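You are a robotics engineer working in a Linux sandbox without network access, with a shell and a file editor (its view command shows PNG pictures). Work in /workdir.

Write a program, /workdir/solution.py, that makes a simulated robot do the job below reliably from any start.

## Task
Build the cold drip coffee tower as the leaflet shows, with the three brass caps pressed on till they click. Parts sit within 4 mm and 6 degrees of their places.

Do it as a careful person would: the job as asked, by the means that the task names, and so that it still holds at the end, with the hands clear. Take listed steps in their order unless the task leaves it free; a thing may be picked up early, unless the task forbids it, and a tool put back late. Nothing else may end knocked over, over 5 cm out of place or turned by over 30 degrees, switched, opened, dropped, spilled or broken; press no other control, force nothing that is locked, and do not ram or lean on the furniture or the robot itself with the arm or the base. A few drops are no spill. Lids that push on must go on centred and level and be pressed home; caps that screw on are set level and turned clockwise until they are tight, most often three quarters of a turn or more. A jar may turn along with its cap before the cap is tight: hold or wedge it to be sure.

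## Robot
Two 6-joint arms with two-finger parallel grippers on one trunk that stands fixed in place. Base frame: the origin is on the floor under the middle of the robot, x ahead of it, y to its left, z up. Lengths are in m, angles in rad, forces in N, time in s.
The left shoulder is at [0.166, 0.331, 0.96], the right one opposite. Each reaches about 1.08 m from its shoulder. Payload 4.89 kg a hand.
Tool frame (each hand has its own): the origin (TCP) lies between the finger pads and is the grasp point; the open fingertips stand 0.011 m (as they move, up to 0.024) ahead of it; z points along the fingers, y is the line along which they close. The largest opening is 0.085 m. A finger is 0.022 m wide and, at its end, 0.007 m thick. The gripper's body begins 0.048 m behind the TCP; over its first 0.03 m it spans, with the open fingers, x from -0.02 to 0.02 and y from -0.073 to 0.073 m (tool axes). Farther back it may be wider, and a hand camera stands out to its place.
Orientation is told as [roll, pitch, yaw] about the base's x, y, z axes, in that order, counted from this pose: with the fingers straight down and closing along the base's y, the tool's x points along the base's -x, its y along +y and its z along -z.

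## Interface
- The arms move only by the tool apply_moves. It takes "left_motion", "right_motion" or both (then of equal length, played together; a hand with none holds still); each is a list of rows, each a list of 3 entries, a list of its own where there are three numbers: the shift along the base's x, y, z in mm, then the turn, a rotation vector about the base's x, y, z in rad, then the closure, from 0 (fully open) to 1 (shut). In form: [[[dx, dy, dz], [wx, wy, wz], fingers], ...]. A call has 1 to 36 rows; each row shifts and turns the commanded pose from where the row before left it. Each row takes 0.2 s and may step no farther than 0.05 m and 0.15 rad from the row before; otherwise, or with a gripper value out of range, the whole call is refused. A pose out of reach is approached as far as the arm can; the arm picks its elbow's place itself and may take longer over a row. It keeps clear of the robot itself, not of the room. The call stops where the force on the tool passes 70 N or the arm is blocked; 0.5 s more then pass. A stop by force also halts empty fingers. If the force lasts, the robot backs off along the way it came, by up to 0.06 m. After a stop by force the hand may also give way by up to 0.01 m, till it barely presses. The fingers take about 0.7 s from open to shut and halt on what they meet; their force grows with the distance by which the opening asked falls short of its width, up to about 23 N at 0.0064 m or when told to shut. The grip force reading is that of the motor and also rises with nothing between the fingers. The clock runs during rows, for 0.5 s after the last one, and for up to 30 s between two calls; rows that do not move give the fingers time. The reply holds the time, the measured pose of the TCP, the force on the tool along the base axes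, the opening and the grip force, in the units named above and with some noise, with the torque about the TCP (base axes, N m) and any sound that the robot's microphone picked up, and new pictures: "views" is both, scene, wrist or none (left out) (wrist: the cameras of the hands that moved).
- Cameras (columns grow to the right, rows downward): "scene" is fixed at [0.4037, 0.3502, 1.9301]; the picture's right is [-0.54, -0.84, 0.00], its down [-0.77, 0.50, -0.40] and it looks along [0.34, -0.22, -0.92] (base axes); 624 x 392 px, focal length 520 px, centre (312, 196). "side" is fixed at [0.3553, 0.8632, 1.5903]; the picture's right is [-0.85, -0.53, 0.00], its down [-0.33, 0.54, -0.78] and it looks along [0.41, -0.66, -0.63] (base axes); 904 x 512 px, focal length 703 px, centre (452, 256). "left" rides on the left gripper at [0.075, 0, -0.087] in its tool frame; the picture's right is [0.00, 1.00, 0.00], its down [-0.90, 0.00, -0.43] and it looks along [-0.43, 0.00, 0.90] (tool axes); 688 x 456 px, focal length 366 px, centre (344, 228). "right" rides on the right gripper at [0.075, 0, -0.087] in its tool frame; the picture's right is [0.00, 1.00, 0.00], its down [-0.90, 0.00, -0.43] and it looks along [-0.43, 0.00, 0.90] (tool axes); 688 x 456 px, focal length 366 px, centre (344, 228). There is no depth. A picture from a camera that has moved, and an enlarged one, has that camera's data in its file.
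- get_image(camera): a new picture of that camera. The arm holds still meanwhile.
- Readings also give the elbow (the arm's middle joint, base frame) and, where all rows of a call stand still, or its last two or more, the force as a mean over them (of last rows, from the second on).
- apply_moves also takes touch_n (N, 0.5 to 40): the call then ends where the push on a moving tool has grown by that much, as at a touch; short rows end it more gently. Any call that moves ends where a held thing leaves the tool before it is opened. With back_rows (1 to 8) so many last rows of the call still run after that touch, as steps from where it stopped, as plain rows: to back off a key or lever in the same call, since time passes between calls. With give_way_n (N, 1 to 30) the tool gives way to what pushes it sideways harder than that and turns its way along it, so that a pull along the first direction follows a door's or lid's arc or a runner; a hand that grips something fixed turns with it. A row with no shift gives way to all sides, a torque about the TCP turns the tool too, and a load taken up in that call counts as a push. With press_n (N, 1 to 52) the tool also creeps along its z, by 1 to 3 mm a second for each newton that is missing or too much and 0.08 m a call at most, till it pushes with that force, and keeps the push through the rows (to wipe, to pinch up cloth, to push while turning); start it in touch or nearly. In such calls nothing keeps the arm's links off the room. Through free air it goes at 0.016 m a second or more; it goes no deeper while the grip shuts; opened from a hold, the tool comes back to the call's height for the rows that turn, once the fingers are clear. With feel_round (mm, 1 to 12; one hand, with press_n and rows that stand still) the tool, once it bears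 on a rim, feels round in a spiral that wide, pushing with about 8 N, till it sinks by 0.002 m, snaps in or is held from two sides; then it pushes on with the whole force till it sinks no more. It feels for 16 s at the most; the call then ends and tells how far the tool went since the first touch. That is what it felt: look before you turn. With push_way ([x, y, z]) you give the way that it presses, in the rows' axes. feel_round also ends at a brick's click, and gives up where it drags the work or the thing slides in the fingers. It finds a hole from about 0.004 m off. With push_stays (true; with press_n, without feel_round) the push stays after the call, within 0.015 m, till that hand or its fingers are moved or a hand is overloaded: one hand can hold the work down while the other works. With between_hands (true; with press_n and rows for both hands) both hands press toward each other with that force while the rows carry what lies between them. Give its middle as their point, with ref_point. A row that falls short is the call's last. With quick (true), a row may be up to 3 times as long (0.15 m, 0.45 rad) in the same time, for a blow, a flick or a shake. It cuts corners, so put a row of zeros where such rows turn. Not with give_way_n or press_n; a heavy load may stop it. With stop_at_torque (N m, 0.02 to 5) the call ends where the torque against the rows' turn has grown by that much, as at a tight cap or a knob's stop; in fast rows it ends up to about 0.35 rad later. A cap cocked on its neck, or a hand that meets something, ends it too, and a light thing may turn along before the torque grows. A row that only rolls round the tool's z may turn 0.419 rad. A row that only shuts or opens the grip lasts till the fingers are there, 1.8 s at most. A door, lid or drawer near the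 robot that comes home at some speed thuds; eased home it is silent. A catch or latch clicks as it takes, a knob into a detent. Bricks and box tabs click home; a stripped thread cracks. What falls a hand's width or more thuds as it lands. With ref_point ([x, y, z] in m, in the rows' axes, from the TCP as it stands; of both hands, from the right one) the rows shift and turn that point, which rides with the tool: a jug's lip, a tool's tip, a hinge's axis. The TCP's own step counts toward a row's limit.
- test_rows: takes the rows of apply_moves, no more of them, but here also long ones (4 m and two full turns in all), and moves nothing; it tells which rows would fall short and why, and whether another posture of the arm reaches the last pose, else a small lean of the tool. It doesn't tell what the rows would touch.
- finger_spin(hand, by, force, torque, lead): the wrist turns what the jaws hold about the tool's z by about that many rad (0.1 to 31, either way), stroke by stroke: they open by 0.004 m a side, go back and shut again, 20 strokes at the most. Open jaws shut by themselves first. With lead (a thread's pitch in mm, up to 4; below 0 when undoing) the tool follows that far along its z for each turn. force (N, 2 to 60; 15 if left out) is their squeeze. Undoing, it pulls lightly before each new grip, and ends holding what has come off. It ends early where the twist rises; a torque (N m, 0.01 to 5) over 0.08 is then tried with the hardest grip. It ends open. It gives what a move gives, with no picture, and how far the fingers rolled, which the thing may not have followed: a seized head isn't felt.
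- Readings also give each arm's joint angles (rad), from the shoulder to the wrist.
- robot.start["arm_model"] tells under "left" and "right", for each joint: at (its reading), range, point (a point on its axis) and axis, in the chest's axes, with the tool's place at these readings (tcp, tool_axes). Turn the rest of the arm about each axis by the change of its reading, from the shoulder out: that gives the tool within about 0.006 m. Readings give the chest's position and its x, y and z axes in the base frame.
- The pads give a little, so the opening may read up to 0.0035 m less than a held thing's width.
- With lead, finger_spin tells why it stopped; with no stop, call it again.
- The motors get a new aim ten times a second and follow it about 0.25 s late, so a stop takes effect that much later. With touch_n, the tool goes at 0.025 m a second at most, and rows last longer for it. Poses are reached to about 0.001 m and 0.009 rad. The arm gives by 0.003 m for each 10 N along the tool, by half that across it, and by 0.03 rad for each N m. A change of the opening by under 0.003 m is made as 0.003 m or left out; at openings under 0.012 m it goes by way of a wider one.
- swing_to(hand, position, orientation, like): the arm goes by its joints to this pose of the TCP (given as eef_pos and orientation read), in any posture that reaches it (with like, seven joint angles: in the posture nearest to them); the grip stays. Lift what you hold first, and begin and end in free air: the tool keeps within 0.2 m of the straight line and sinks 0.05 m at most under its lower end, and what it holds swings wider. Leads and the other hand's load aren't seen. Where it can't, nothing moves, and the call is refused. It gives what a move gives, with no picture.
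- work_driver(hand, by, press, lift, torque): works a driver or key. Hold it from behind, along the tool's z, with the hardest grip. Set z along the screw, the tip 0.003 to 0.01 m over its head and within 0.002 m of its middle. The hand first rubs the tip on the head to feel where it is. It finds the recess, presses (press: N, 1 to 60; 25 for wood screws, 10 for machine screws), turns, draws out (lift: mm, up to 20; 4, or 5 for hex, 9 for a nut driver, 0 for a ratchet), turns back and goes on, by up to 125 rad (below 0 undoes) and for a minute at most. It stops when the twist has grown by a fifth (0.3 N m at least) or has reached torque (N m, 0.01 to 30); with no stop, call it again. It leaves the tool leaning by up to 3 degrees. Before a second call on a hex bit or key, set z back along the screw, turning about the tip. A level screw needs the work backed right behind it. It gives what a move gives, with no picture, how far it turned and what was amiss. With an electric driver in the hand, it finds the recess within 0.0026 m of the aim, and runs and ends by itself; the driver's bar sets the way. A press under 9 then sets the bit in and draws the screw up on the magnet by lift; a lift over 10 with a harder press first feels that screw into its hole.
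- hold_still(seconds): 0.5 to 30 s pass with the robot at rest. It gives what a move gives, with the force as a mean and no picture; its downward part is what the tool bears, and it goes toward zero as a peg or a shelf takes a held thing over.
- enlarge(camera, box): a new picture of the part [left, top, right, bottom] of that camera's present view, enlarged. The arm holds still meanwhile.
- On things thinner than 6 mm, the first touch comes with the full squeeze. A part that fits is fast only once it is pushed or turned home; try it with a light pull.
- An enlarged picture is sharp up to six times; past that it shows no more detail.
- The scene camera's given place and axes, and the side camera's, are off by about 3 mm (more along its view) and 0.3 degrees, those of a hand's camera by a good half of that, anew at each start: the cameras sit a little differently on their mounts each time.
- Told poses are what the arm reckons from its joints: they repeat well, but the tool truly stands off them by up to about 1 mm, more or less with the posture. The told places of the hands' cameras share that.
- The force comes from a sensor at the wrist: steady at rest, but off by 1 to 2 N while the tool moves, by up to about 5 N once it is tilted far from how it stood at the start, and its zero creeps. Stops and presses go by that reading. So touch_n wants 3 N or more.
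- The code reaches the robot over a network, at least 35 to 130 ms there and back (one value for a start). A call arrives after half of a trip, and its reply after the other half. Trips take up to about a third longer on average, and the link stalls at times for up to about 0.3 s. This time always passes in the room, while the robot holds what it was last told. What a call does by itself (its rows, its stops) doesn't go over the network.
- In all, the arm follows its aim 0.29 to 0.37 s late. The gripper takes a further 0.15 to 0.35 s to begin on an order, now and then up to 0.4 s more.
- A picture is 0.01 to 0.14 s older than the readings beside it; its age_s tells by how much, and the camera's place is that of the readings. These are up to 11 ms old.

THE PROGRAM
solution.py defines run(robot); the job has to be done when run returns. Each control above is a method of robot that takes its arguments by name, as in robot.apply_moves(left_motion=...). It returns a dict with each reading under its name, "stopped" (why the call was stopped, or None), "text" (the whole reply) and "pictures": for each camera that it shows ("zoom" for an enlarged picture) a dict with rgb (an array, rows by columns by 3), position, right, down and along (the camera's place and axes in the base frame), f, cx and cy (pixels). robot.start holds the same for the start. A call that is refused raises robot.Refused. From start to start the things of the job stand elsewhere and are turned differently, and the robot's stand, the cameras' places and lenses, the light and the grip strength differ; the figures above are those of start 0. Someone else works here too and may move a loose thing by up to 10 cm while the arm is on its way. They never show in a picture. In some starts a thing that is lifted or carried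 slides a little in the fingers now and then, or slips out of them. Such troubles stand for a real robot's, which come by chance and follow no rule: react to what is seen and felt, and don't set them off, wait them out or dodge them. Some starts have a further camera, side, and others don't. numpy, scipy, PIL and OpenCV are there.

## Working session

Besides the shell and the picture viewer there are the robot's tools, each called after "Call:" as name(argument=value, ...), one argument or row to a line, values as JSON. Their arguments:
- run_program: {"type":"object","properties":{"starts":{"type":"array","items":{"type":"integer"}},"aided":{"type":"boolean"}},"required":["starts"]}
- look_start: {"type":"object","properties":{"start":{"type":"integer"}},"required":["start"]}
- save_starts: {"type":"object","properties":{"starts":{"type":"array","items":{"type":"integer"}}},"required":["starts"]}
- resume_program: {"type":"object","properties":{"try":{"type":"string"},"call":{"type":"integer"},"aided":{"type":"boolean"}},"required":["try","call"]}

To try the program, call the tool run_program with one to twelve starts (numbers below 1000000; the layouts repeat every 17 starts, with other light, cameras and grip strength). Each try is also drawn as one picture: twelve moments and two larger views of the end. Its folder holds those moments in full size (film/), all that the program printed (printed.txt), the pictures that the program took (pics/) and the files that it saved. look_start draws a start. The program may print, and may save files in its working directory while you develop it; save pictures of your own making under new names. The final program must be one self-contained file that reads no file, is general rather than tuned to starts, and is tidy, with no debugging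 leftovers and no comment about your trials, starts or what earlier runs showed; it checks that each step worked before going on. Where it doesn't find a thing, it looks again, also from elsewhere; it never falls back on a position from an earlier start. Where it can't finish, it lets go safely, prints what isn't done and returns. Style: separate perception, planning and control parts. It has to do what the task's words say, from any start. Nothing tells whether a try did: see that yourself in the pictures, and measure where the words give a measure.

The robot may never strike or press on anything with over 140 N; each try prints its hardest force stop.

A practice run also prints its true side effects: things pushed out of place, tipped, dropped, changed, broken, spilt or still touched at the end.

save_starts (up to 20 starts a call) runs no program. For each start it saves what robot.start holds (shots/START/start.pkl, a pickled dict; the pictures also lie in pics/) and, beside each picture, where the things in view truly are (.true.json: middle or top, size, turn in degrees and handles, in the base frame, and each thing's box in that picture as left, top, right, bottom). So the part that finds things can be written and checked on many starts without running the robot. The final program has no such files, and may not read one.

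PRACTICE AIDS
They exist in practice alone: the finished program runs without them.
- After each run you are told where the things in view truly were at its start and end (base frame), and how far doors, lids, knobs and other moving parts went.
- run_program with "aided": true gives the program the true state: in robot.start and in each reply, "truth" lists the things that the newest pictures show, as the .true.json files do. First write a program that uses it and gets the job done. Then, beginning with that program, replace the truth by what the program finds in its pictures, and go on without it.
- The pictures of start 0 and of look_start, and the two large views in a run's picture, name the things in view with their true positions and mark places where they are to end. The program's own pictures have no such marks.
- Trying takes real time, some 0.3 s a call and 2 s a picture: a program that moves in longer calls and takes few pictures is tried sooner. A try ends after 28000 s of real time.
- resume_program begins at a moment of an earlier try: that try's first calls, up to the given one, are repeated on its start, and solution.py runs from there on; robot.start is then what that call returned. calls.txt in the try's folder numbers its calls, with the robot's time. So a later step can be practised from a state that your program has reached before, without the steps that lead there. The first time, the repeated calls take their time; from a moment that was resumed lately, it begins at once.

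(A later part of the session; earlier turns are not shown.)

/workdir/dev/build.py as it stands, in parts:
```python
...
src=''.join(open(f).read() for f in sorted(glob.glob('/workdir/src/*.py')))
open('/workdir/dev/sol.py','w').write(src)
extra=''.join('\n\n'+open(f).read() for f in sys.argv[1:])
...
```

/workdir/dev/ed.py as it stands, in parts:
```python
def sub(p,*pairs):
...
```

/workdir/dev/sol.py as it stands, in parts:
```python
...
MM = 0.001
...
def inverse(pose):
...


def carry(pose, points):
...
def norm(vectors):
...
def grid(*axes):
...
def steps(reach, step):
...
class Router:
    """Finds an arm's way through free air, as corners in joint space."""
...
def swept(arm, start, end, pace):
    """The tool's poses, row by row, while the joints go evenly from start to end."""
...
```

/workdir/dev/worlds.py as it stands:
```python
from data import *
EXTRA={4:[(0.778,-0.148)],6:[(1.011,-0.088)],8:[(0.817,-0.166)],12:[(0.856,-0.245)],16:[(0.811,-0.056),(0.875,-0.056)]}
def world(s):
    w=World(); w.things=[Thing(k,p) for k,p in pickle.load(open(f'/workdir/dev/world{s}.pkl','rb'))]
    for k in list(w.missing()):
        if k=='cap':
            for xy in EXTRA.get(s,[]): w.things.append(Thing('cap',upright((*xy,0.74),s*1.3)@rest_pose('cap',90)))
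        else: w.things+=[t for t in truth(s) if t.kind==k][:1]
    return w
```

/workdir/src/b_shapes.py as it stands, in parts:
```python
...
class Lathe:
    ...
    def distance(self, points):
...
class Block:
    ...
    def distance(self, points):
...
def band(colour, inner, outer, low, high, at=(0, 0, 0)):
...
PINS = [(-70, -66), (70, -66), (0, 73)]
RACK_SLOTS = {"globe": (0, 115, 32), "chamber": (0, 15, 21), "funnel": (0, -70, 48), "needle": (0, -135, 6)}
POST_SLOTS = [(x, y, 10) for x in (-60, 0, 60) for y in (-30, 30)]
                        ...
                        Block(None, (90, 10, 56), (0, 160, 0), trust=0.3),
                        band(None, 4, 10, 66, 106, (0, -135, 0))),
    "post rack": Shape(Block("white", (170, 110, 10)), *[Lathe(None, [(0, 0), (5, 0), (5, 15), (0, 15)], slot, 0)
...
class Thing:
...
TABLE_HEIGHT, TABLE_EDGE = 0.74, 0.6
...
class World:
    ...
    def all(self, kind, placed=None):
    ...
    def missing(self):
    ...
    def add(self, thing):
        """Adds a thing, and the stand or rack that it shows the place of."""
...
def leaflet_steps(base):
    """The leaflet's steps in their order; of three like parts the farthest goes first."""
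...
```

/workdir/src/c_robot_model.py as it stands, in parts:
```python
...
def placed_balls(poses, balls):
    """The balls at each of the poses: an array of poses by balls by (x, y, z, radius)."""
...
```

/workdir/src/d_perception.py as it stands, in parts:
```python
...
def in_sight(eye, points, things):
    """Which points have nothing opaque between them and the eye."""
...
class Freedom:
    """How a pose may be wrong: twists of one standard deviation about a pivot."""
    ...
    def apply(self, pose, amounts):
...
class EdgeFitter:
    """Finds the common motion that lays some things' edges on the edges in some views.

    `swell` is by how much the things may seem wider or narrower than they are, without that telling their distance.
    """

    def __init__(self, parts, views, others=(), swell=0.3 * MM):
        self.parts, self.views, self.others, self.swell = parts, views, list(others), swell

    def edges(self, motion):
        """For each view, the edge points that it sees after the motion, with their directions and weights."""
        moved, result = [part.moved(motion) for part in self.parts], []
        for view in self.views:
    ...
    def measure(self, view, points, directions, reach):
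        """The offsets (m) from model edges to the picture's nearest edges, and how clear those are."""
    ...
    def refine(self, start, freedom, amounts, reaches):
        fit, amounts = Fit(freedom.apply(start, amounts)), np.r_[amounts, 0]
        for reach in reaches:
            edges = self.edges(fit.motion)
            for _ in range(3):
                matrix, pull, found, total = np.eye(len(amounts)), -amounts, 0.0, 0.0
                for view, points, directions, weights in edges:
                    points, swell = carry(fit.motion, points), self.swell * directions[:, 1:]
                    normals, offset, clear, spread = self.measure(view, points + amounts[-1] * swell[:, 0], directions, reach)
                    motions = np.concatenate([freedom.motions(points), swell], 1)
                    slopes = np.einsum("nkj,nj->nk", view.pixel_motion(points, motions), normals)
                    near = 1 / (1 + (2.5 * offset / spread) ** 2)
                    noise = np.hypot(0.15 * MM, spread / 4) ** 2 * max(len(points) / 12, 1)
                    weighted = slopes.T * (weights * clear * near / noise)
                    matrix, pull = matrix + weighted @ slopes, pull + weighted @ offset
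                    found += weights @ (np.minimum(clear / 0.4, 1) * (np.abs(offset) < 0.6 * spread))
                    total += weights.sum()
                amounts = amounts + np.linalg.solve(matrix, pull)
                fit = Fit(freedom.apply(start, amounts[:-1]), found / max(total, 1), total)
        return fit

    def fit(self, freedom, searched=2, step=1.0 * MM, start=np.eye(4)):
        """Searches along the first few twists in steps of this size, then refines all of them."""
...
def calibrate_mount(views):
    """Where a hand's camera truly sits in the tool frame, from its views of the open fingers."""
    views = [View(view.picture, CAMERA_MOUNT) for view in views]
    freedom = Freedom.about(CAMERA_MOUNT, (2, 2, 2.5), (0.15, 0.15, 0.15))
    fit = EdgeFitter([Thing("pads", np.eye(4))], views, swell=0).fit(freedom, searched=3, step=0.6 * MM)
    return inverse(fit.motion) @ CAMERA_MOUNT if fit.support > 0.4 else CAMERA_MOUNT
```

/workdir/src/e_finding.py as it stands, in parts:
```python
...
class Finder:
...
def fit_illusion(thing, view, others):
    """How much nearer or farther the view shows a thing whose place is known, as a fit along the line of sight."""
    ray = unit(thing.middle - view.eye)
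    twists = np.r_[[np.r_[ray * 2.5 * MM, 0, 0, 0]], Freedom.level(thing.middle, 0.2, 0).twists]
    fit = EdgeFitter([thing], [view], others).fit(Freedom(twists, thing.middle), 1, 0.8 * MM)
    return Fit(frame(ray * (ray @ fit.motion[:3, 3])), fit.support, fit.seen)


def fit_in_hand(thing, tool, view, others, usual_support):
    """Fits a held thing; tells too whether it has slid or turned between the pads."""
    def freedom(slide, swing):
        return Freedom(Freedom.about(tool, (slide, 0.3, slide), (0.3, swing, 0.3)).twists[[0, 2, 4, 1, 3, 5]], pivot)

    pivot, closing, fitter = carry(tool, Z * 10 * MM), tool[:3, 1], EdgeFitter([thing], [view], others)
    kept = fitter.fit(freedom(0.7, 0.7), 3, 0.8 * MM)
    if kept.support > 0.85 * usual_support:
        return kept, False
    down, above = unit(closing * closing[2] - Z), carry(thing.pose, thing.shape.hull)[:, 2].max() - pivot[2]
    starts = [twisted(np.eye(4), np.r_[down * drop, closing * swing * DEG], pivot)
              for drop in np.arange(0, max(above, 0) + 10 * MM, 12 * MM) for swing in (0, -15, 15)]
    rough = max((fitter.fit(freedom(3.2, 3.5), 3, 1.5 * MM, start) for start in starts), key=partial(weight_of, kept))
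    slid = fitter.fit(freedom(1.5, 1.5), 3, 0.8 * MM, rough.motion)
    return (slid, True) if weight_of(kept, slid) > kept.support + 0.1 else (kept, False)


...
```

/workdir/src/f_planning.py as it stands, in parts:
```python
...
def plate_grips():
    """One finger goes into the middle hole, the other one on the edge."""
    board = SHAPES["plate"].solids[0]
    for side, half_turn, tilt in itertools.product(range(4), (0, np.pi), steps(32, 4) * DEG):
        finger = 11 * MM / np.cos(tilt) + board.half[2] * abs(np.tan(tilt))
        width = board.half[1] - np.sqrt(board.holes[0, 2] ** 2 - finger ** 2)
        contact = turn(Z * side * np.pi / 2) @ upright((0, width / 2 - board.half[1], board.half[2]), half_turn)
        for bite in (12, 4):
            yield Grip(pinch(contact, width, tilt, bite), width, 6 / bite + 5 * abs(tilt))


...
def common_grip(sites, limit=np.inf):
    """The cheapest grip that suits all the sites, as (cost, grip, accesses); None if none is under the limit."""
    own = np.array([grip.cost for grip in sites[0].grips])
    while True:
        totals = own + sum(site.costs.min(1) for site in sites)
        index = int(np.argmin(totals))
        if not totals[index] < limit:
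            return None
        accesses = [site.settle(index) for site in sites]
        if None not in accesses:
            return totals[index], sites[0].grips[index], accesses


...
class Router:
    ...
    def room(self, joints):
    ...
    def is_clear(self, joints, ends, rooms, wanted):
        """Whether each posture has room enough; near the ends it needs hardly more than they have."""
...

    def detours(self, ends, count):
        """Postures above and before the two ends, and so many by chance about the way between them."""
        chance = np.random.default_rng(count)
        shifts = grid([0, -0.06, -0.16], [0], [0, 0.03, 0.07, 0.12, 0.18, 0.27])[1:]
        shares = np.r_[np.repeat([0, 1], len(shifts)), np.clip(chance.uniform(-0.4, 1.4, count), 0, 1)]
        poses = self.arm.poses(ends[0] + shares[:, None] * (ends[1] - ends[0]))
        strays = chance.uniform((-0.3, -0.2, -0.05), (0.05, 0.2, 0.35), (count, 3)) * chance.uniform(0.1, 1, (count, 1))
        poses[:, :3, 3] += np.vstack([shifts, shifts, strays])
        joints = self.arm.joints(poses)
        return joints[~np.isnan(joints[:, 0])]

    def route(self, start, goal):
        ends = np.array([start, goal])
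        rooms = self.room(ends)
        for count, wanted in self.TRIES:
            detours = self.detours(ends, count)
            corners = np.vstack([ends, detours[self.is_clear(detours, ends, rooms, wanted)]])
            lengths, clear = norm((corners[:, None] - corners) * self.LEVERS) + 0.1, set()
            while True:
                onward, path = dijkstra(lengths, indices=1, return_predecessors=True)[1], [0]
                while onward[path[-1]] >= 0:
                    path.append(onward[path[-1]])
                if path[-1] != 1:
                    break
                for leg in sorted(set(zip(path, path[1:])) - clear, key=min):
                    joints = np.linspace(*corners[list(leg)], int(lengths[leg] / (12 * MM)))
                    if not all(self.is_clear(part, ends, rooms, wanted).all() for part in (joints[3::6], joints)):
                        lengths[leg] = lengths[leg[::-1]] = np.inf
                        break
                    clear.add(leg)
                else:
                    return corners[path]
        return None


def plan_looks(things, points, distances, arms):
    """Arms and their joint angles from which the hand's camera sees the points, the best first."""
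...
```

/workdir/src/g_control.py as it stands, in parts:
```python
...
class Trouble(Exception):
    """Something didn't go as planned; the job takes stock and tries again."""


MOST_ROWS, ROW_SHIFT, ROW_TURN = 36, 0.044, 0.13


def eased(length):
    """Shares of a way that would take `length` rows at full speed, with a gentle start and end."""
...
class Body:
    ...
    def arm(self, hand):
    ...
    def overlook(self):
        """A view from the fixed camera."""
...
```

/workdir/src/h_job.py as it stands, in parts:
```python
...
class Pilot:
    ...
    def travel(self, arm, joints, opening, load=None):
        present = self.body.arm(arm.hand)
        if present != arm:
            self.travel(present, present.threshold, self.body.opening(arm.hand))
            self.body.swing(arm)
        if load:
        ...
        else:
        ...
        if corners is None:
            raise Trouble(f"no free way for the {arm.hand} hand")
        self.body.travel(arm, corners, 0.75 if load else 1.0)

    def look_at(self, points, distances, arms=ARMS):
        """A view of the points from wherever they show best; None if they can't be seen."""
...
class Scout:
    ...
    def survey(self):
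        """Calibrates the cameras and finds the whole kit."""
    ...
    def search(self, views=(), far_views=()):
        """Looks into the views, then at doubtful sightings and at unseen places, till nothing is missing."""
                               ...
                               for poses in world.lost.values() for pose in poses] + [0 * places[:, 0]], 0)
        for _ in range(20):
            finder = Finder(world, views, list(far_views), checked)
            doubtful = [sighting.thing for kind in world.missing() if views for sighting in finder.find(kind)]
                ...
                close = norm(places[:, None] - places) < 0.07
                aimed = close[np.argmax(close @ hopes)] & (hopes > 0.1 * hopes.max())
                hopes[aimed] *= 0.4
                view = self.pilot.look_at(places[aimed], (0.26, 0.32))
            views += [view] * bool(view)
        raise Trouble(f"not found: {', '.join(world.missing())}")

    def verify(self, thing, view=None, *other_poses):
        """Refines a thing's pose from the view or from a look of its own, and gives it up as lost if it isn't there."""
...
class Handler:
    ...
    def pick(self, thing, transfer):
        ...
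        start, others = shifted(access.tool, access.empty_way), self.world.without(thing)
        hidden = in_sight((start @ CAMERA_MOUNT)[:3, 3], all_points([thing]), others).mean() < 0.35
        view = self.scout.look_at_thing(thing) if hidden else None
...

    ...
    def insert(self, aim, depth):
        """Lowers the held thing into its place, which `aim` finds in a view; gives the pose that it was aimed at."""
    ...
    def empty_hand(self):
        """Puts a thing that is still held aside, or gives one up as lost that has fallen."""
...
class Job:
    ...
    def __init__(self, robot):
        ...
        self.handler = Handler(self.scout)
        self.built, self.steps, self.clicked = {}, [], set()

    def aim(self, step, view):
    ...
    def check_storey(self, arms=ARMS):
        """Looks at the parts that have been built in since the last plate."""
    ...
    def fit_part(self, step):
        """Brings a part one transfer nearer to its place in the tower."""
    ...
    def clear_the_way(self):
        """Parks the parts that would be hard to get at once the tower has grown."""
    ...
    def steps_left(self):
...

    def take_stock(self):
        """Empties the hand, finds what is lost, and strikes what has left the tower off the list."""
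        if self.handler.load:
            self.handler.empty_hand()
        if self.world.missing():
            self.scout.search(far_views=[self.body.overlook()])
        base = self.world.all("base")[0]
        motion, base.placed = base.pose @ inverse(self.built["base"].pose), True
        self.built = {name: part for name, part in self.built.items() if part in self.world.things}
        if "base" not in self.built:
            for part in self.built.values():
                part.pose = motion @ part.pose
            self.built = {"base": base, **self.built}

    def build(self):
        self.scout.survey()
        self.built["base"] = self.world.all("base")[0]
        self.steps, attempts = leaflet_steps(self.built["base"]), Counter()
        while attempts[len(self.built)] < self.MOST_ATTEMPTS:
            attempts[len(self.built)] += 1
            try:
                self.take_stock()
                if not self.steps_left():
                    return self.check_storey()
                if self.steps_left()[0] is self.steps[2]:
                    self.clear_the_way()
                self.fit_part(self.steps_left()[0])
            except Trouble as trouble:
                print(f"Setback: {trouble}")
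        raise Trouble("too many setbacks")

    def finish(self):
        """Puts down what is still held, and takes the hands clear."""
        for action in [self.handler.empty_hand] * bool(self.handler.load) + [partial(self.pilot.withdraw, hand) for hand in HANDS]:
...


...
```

View /tmp/o.png

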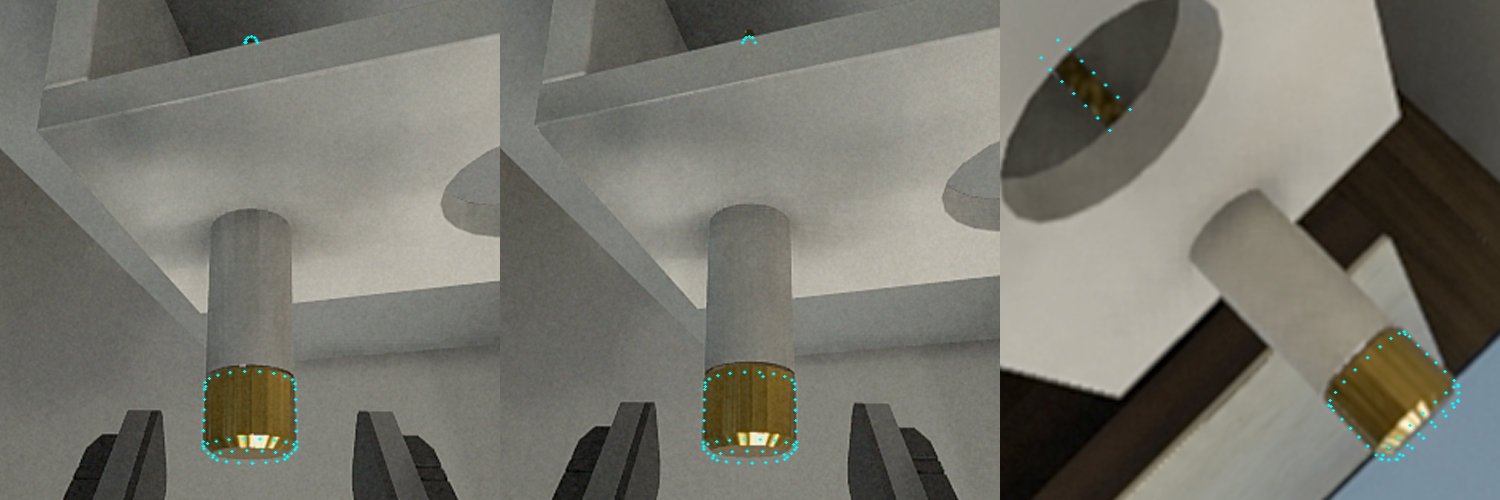

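```bash
cd /workdir; cat > /tmp/e.py <<'E'
import sys; sys.path.insert(0,'/workdir/dev')
from ed import sub
sub('src/b_shapes.py',('"needle": (0, -135, 6)}','"needle": (0, -135, 5)}'),("band(None, 4, 10, 66, 106, (0, -135, 0))","band(None, 4, 10, 66, 105, (0, -135, 0))"))
sub('src/d_perception.py',
('''    `swell` is by how much the things may seem wider or narrower than they are, without that telling their distance.
''','''    Without being moved, the things may seem wider by about `swell`, and higher by about `rise`.
'''),
('''others=(), swell=0.3 * MM):
        self.parts, self.views, self.others, self.swell = parts, views, list(others), swell
''','''others=(), swell=0.3 * MM, rise=0.4 * MM):
        self.parts, self.views, self.others, self.swell, self.rise = parts, views, list(others), swell, rise
'''),
("np.r_[amounts, 0]\n","np.r_[amounts, 0, 0]\n"),
('''                    points, swell = carry(fit.motion, points), self.swell * directions[:, 1:]
                    normals, offset, clear, spread = self.measure(view, points + amounts[-1] * swell[:, 0], directions, reach)
                    motions = np.concatenate([freedom.motions(points), swell], 1)
''','''                    points = carry(fit.motion, points)
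                    seeming = np.stack([self.swell * directions[:, 1], self.rise * Z + 0 * points], 1)
                    normals, offset, clear, spread = self.measure(view, points + amounts[-2:] @ seeming, directions, reach)
                    motions = np.concatenate([freedom.motions(points), seeming], 1)
'''),
("freedom.apply(start, amounts[:-1])","freedom.apply(start, amounts[:-2])"),
("views, swell=0).fit(","views, swell=0, rise=0).fit("),
)
sub('src/e_finding.py',
("fit = EdgeFitter([thing], [view], others).fit(Freedom(twists, thing.middle), 1, 0.8 * MM)","fit = EdgeFitter([thing], [view], others).fit(Freedom(twists, thing.middle), 1, 0.8 * MM)"),
("tool[:3, 1], EdgeFitter([thing], [view], others)","tool[:3, 1], EdgeFitter([thing], [view], others, rise=0)"))
sub('src/f_planning.py',
("width, 6 / bite + 5 * abs(tilt))","width, 6 / bite + 5 * abs(tilt) + 60 * tilt ** 4 * 4)"),
(("    def detours(self, ends, count):","            while True:\n                onward"),'''    def detours(self, ends, count):
        """Postures above and before the two ends, and so many by chance about and under the way between them."""
        chance = np.random.default_rng(count)
        shifts = grid([0, -0.06, -0.16], [0], [0, 0.03, 0.07, 0.12, 0.18, 0.27])[1:]
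        shares = np.r_[np.repeat([0, 1], len(shifts)), np.clip(chance.uniform(-0.4, 1.4, count), 0, 1)]
        poses = self.arm.poses(ends[0] + shares[:, None] * (ends[1] - ends[0]))
        strays = chance.uniform((-0.3, -0.2, -0.05), (0.05, 0.2, 0.35), (count, 3)) * chance.uniform(0.1, 1, (count, 1))
        poses[:, :3, 3] += np.vstack([shifts, shifts, strays])
        if len(self.load):
            lowered = poses.copy()
            lowered[:, 2, 3] -= self.heights(poses) - chance.uniform(0.14, 0.4, len(poses)) ** 2
            poses = np.vstack([poses, lowered])
        joints = self.arm.joints(poses)
        return joints[~np.isnan(joints[:, 0])]

    def heights(self, poses):
        """How high the load hangs over the table."""
        return placed_balls(poses, self.load)[..., 2].min(1) - TABLE_HEIGHT

    def hazards(self, corners):
        """The weight of each leg: a load is best carried low, and far from the table's edge."""
        if not len(self.load):
            return 1
        poses = self.arm.poses(corners)
        hazards = 1 + 25 * self.heights(poses) * (1 + 6 * np.maximum(TABLE_EDGE + 0.2 - poses[:, 0, 3], 0))
        return np.add.outer(hazards, hazards) / 2

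    def route(self, start, goal):
        ends = np.array([start, goal])
        rooms = self.room(ends)
        for count, wanted in self.TRIES[2 if len(self.load) else 0:]:
            detours = self.detours(ends, count)
            corners = np.vstack([ends, detours[self.is_clear(detours, ends, rooms, wanted)]])
            lengths, clear = norm((corners[:, None] - corners) * self.LEVERS), set()
            costs = lengths * self.hazards(corners) + 0.1
'''),
("dijkstra(lengths, indices=1","dijkstra(costs, indices=1"),
("int(lengths[leg] / (12 * MM)))","int(lengths[leg] / (12 * MM)) + 8)"),
("lengths[leg] = lengths[leg[::-1]] = np.inf","costs[leg] = costs[leg[::-1]] = np.inf"),
)
sub('src/g_control.py',('''tries again."""

''','''tries again."""


class Hopeless(Exception):
    """The job can't be finished."""

'''))
sub('src/h_job.py',
("0.75 if load else 1.0","0.5 if load else 1.0"),
("        hidden = in_sight(","        hidden = access.leeway and in_sight("),
("        for _ in range(20):\n            finder","        for _ in range(30):\n            finder"),
("                hopes[aimed] *= 0.4\n                view = self.pilot.look_at(places[aimed], (0.26, 0.32))","                hopes[aimed] *= 0.4\n                view = self.pilot.look_at(places[aimed], (0.26, 0.32))"),
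("aimed = close[np.argmax(close @ hopes)] & (hopes > 0.1 * hopes.max())","aimed = close[np.argmax(close @ hopes)]\n                aimed = aimed & (hopes > 0.1 * hopes[aimed].max())"),
('raise Trouble(f"not found','raise Hopeless(f"not found'),
("        self.built, self.steps, self.clicked = {}, [], set()\n",'        self.built, self.steps, self.clicked = {}, leaflet_steps(Thing("base", np.eye(4))), set()\n'),
(("    def take_stock(self):","    def finish(self):"),'''    def take_stock(self):
        """Empties the hand, finds what is missing, and strikes what has left the tower off the list."""
        if self.handler.load:
            self.handler.empty_hand()
            for base in self.world.all("base"):
                self.scout.verify(base)
        if not self.world.things:
            self.scout.survey()
        elif self.world.missing():
            self.scout.search(far_views=[self.body.overlook()])
        base, former = self.world.all("base")[0], self.built.get("base")
        self.built = {name: part for name, part in self.built.items() if part in self.world.things}
        if base is not former:
            for part in self.built.values():
                part.pose = base.pose @ inverse(former.pose) @ part.pose
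            base.placed, self.built, self.steps = True, {"base": base, **self.built}, leaflet_steps(base)

    def build(self):
        attempts = Counter()
        while attempts[len(self.built)] < self.MOST_ATTEMPTS:
            attempts[len(self.built)] += 1
            try:
                self.take_stock()
                if not self.steps_left():
                    return self.check_storey()
                if self.steps_left()[0] is self.steps[2]:
                    self.clear_the_way()
                self.fit_part(self.steps_left()[0])
            except Trouble as trouble:
                print(f"Setback: {trouble}")
        raise Hopeless("too many setbacks")

'''),
("    except Trouble as trouble:\n        print(f\"Giving up: {trouble}.","    except Hopeless as reason:\n        print(f\"Giving up: {reason}."),
)
E
python /tmp/e.py; sed -i 's/ + 60 \* tilt \*\* 4 \* 4)/ + 240 * tilt ** 4)/' src/f_planning.py; python dev/build.py dev/dbg.py; python /tmp/t23.py 5 6 7 9 12 14; cat /tmp/t27.py
```

```text
5 [0.88 0.05] -82 5s spr:r12/5.6+l22/2.5 upp:l0/2.2+l8/3.3
6 [ 0.85 -0.04] -83 9s upp:l4/2.4+l8/3.4 cap:l92/4.1+l68/5.0 cap:FAIL[ 1.01 -0.09]>rE/4.7+l76/4.9
7 [ 0.87 -0.07] -75 4s upp:l0/1.8+r0/2.3
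9 [0.89 0.03] -155 3s upp:l0/2.2+l8/3.1
12 [0.86 0.02] -85 14s upp:l0/1.8+l4/2.6 cap:r68/5.6 cap:r92/6.3[ 0.86 -0.18]>rE/4.2+r90/4.7 needle NONE
14 [0.87 0.04] -100 3s upp:l0/2.2+l0/2.8 cap:r76/5.6
import sys,time; sys.path.insert(0,'/workdir/dev')
from worlds import *
np.set_printoptions(precision=3,suppress=True,linewidth=170)
for s in map(int,sys.argv[1:]):
    w=world(s); built={'base':w.all('base')[0]}; line=[]; t0=time.time(); Q={h:Arm(h).joints(WAITING[h][None])[0] for h in HANDS}; W=dict(Q); tr=0; L=0
    def go(arm,q,things,op,load=np.zeros((0,3)),tag=''):
        global tr,L
        t=time.time(); r=Router(arm,things,op,load).route(Q[arm.hand],q); dt=time.time()-t; tr+=dt
        if r is None or dt>1.5: line.append(f'{st.name} {tag} {"FAIL" if r is None else len(r)} {dt:.1f}s')
        else: L+=sum(len(swept(arm,a,b,1)) for a,b in zip(r,r[1:]))
        Q[arm.hand]=q
    for st in leaflet_steps(built['base']):
        T=st.target(built); c=sorted(w.all(st.kind,False),key=lambda t:t.position[0])
        if not c: continue
        th=c[0]; O=w.without(th)
        for p in plan_transfers(th,O,T,st.depth*MM):
            arm=p.arm; J=lambda T: arm.joints(T[None])[0]
            for h in HANDS:
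                if h!=arm.hand and Q[h] is not W[h]: go(Arm(h),W[h],w.things,0.085,tag='park')
            go(arm,J(shifted(p.pick.tool,p.pick.empty_way)),w.things,p.pick.opening,tag='to')
            acc=common_grip([Site(arm,Thing(th.kind,p.target),O,[p.grip],p.depth,step=5)])[2][0]
            Q[arm.hand]=J(shifted(p.pick.tool,p.pick.loaded_way))
            go(arm,J(shifted(acc.tool,acc.loaded_way)),O,p.grip.width,carry(inverse(p.grip.hold),th.shape.skin),'carry')
            th.pose=p.target; Q[arm.hand]=J(shifted(acc.tool,acc.empty_way))
        th.pose=T; th.placed=True; built[st.name]=th
    print(s,'%.0fs route %.0fs rows %d'%(time.time()-t0,tr,L),'; '.join(line),flush=True)
```

```bash
cd /workdir; python - <<'E'
s=open('/tmp/t27.py').read()
s=s.replace("        Q[arm.hand]=q\n","""        if len(load) and r is not None and os.environ.get('V'):
            R=Router(arm,things,op,load); P=arm.poses(r); print('  ',st.name,'%.1fs'%dt,sum(len(swept(arm,a,b,.5)) for a,b in zip(r,r[1:])),' '.join('(%.2f %.2f h%.0f)'%(p[0,3],p[1,3],h/MM) for p,h in zip(P,R.heights(P))))
        Q[arm.hand]=q\n""").replace("import sys,time","import sys,time,os")
open('/tmp/t27.py','w').write(s)
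E
V=1 python /tmp/t27.py 3 10
```

```text
   carafe 0.1s 14 (0.67 0.09 h36) (0.79 0.09 h37) (0.85 0.08 h56)
   funnel 1.2s 25 (0.95 -0.30 h84) (0.91 -0.10 h192) (0.85 0.08 h118)
   long post 2 4.7s 36 (0.77 0.54 h46) (0.72 0.49 h31) (0.78 0.41 h64) (0.81 0.32 h49) (0.92 0.08 h56)
   long post 0 7.6s 35 (0.83 0.55 h46) (0.82 0.56 h87) (0.87 0.47 h144) (0.83 0.35 h52) (0.78 0.15 h56)
   long post 1 5.0s 47 (0.89 0.55 h46) (0.92 0.53 h98) (0.93 0.47 h64) (0.85 0.20 h57) (0.84 0.17 h81) (0.78 0.06 h89) (0.78 0.01 h56)
   lower plate 0.8s 29 (0.75 0.38 h61) (0.81 0.32 h71) (0.88 0.32 h237) (0.85 0.14 h203)
   chamber 0.4s 34 (0.81 -0.41 h36) (0.86 -0.24 h38) (0.86 -0.06 h187) (0.85 0.08 h188)
   sieve 0.5s 24 (0.71 -0.11 h36) (0.75 -0.07 h153) (0.80 -0.01 h204) (0.85 0.08 h224)
   spreader 0.2s 42 (0.71 -0.41 h36) (0.78 -0.25 h22) (0.87 -0.08 h81) (0.88 -0.08 h189) (0.85 0.08 h243)
   short post 2 0.2s 31 (0.77 0.48 h46) (0.84 0.36 h38) (0.91 0.25 h164) (0.92 0.08 h203)
   short post 0 0.1s 23 (0.83 0.48 h46) (0.81 0.35 h56) (0.78 0.15 h203)
   short post 1 2.6s 38 (0.89 0.48 h46) (0.87 0.30 h56) (0.86 0.18 h226) (0.78 0.05 h240) (0.78 0.01 h203)
   upper plate 0.0s 27 (0.96 0.38 h61) (0.90 0.32 h61)
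   upper plate 1.1s 37 (0.96 0.38 h61) (0.94 0.37 h153) (0.87 0.26 h336) (0.80 0.08 h320)
   cap 2 8.0s 53 (0.64 -0.04 h39) (0.76 -0.07 h198) (0.78 -0.04 h347) (0.85 0.04 h297) (0.92 0.07 h320)
   cap 0 4.6s 51 (0.77 -0.18 h39) (0.68 0.05 h21) (0.72 0.04 h265) (0.75 0.08 h393) (0.77 0.15 h320)
   cap 1 1.4s 50 (0.82 -0.09 h39) (0.73 -0.07 h27) (0.72 -0.04 h159) (0.71 0.01 h320) (0.77 0.01 h320)
   globe 0.4s 28 (0.94 -0.12 h68) (0.97 -0.14 h219) (0.91 -0.02 h294) (0.85 0.08 h304)
   stopper 0.4s 37 (0.68 -0.32 h36) (0.76 -0.21 h56) (0.81 -0.05 h351) (0.85 0.08 h401)
   needle 0.7s 45 (0.94 -0.37 h126) (0.94 -0.12 h71) (0.82 0.00 h465) (0.84 0.08 h392)
3 46s route 41s rows 808 long post 2 carry 5 4.7s; long post 0 carry 5 7.6s; long post 1 carry 7 5.0s; short post 1 carry 5 2.6s; cap 2 carry 5 8.0s; cap 0 carry 5 4.6s
   carafe 0.0s 18 (0.78 -0.23 h36) (0.83 -0.15 h25) (0.83 0.02 h56)
   funnel 0.6s 24 (0.95 -0.35 h85) (0.89 -0.15 h166) (0.83 0.02 h118)
   long post 2 4.7s 37 (0.77 0.49 h46) (0.72 0.44 h31) (0.78 0.36 h64) (0.80 0.26 h49) (0.90 0.02 h56)
   long post 0 7.6s 36 (0.83 0.49 h46) (0.82 0.51 h87) (0.87 0.42 h144) (0.81 0.30 h52) (0.76 0.09 h56)
   long post 1 6.1s 46 (0.89 0.50 h46) (0.91 0.48 h98) (0.93 0.42 h64) (0.84 0.18 h52) (0.81 0.10 h90) (0.77 0.01 h90) (0.76 -0.05 h56)
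   lower plate 0.7s 29 (0.75 0.33 h60) (0.79 0.27 h46) (0.86 0.26 h236) (0.83 0.08 h203)
   chamber 0.3s 21 (0.67 -0.24 h36) (0.77 -0.08 h177) (0.83 0.02 h188)
   sieve 0.3s 33 (0.78 -0.38 h36) (0.87 -0.24 h25) (0.83 -0.09 h213) (0.83 0.02 h224)
   spreader 0.3s 33 (0.68 -0.37 h36) (0.76 -0.25 h38) (0.81 -0.19 h163) (0.83 0.02 h243)
   short post 2 0.3s 31 (0.77 0.43 h46) (0.83 0.30 h38) (0.90 0.19 h164) (0.90 0.02 h203)
   short post 0 0.1s 24 (0.83 0.43 h46) (0.81 0.21 h127) (0.76 0.09 h203)
   short post 1 2.6s 39 (0.89 0.43 h46) (0.86 0.24 h56) (0.85 0.12 h225) (0.76 -0.01 h240) (0.76 -0.05 h203)
   upper plate 0.0s 27 (0.96 0.33 h60) (0.90 0.27 h61)
   upper plate 0.8s 37 (0.96 0.33 h61) (0.93 0.32 h152) (0.85 0.20 h335) (0.77 0.02 h320)
   cap 2 1.3s 44 (0.65 -0.46 h39) (0.80 -0.30 h38) (0.87 -0.11 h287) (0.90 0.00 h350) (0.90 0.00 h320)
   cap 0 0.2s 56 (0.70 0.10 h39) (0.67 0.16 h20) (0.66 0.10 h22) (0.76 0.22 h52) (0.77 0.14 h353) (0.77 0.11 h320)
   cap 1 0.3s 51 (0.79 -0.32 h39) (0.78 -0.19 h24) (0.78 -0.15 h263) (0.75 -0.06 h320)
   globe 0.5s 26 (0.95 -0.17 h69) (0.88 -0.16 h318) (0.83 0.02 h304)
   stopper 0.9s 39 (0.67 -0.04 h36) (0.68 -0.17 h36) (0.75 -0.15 h247) (0.78 -0.03 h374) (0.83 0.02 h401)
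   needle 0.7s 38 (0.94 -0.41 h126) (0.94 -0.18 h130) (0.83 -0.08 h395) (0.82 0.02 h398)
10 33s route 29s rows 787 long post 2 carry 5 4.7s; long post 0 carry 5 7.6s; long post 1 carry 7 6.1s; short post 1 carry 5 2.6s
```

```bash
cd /workdir && wc -l src/*.py dev/*.py && ls runs | tail -20
```

```text
   103 src/a_geometry.py
   373 src/b_shapes.py
   126 src/c_robot_model.py
   276 src/d_perception.py
   350 src/e_finding.py
   444 src/f_planning.py
   165 src/g_control.py
   441 src/h_job.py
     5 dev/build.py
    41 dev/data.py
    68 dev/dbg.py
    18 dev/e1.py
    23 dev/e2.py
    38 dev/e3.py
    22 dev/e4.py
    22 dev/e5.py
     8 dev/ed.py
    49 dev/lib0.py
    15 dev/mont.py
    35 dev/rect.py
    22 dev/rp.py
  2278 dev/sol.py
    12 dev/viz.py
     9 dev/worlds.py
  4943 total
016_start2
016_start5
017_start2
018_start2
019_start2
019_start6
019_start7
019_start8
020_start0
020_start13
020_start5
020_start8
021_start1
021_start10
021_start11
021_start12
021_start3
021_start4
021_start5
021_start9
```

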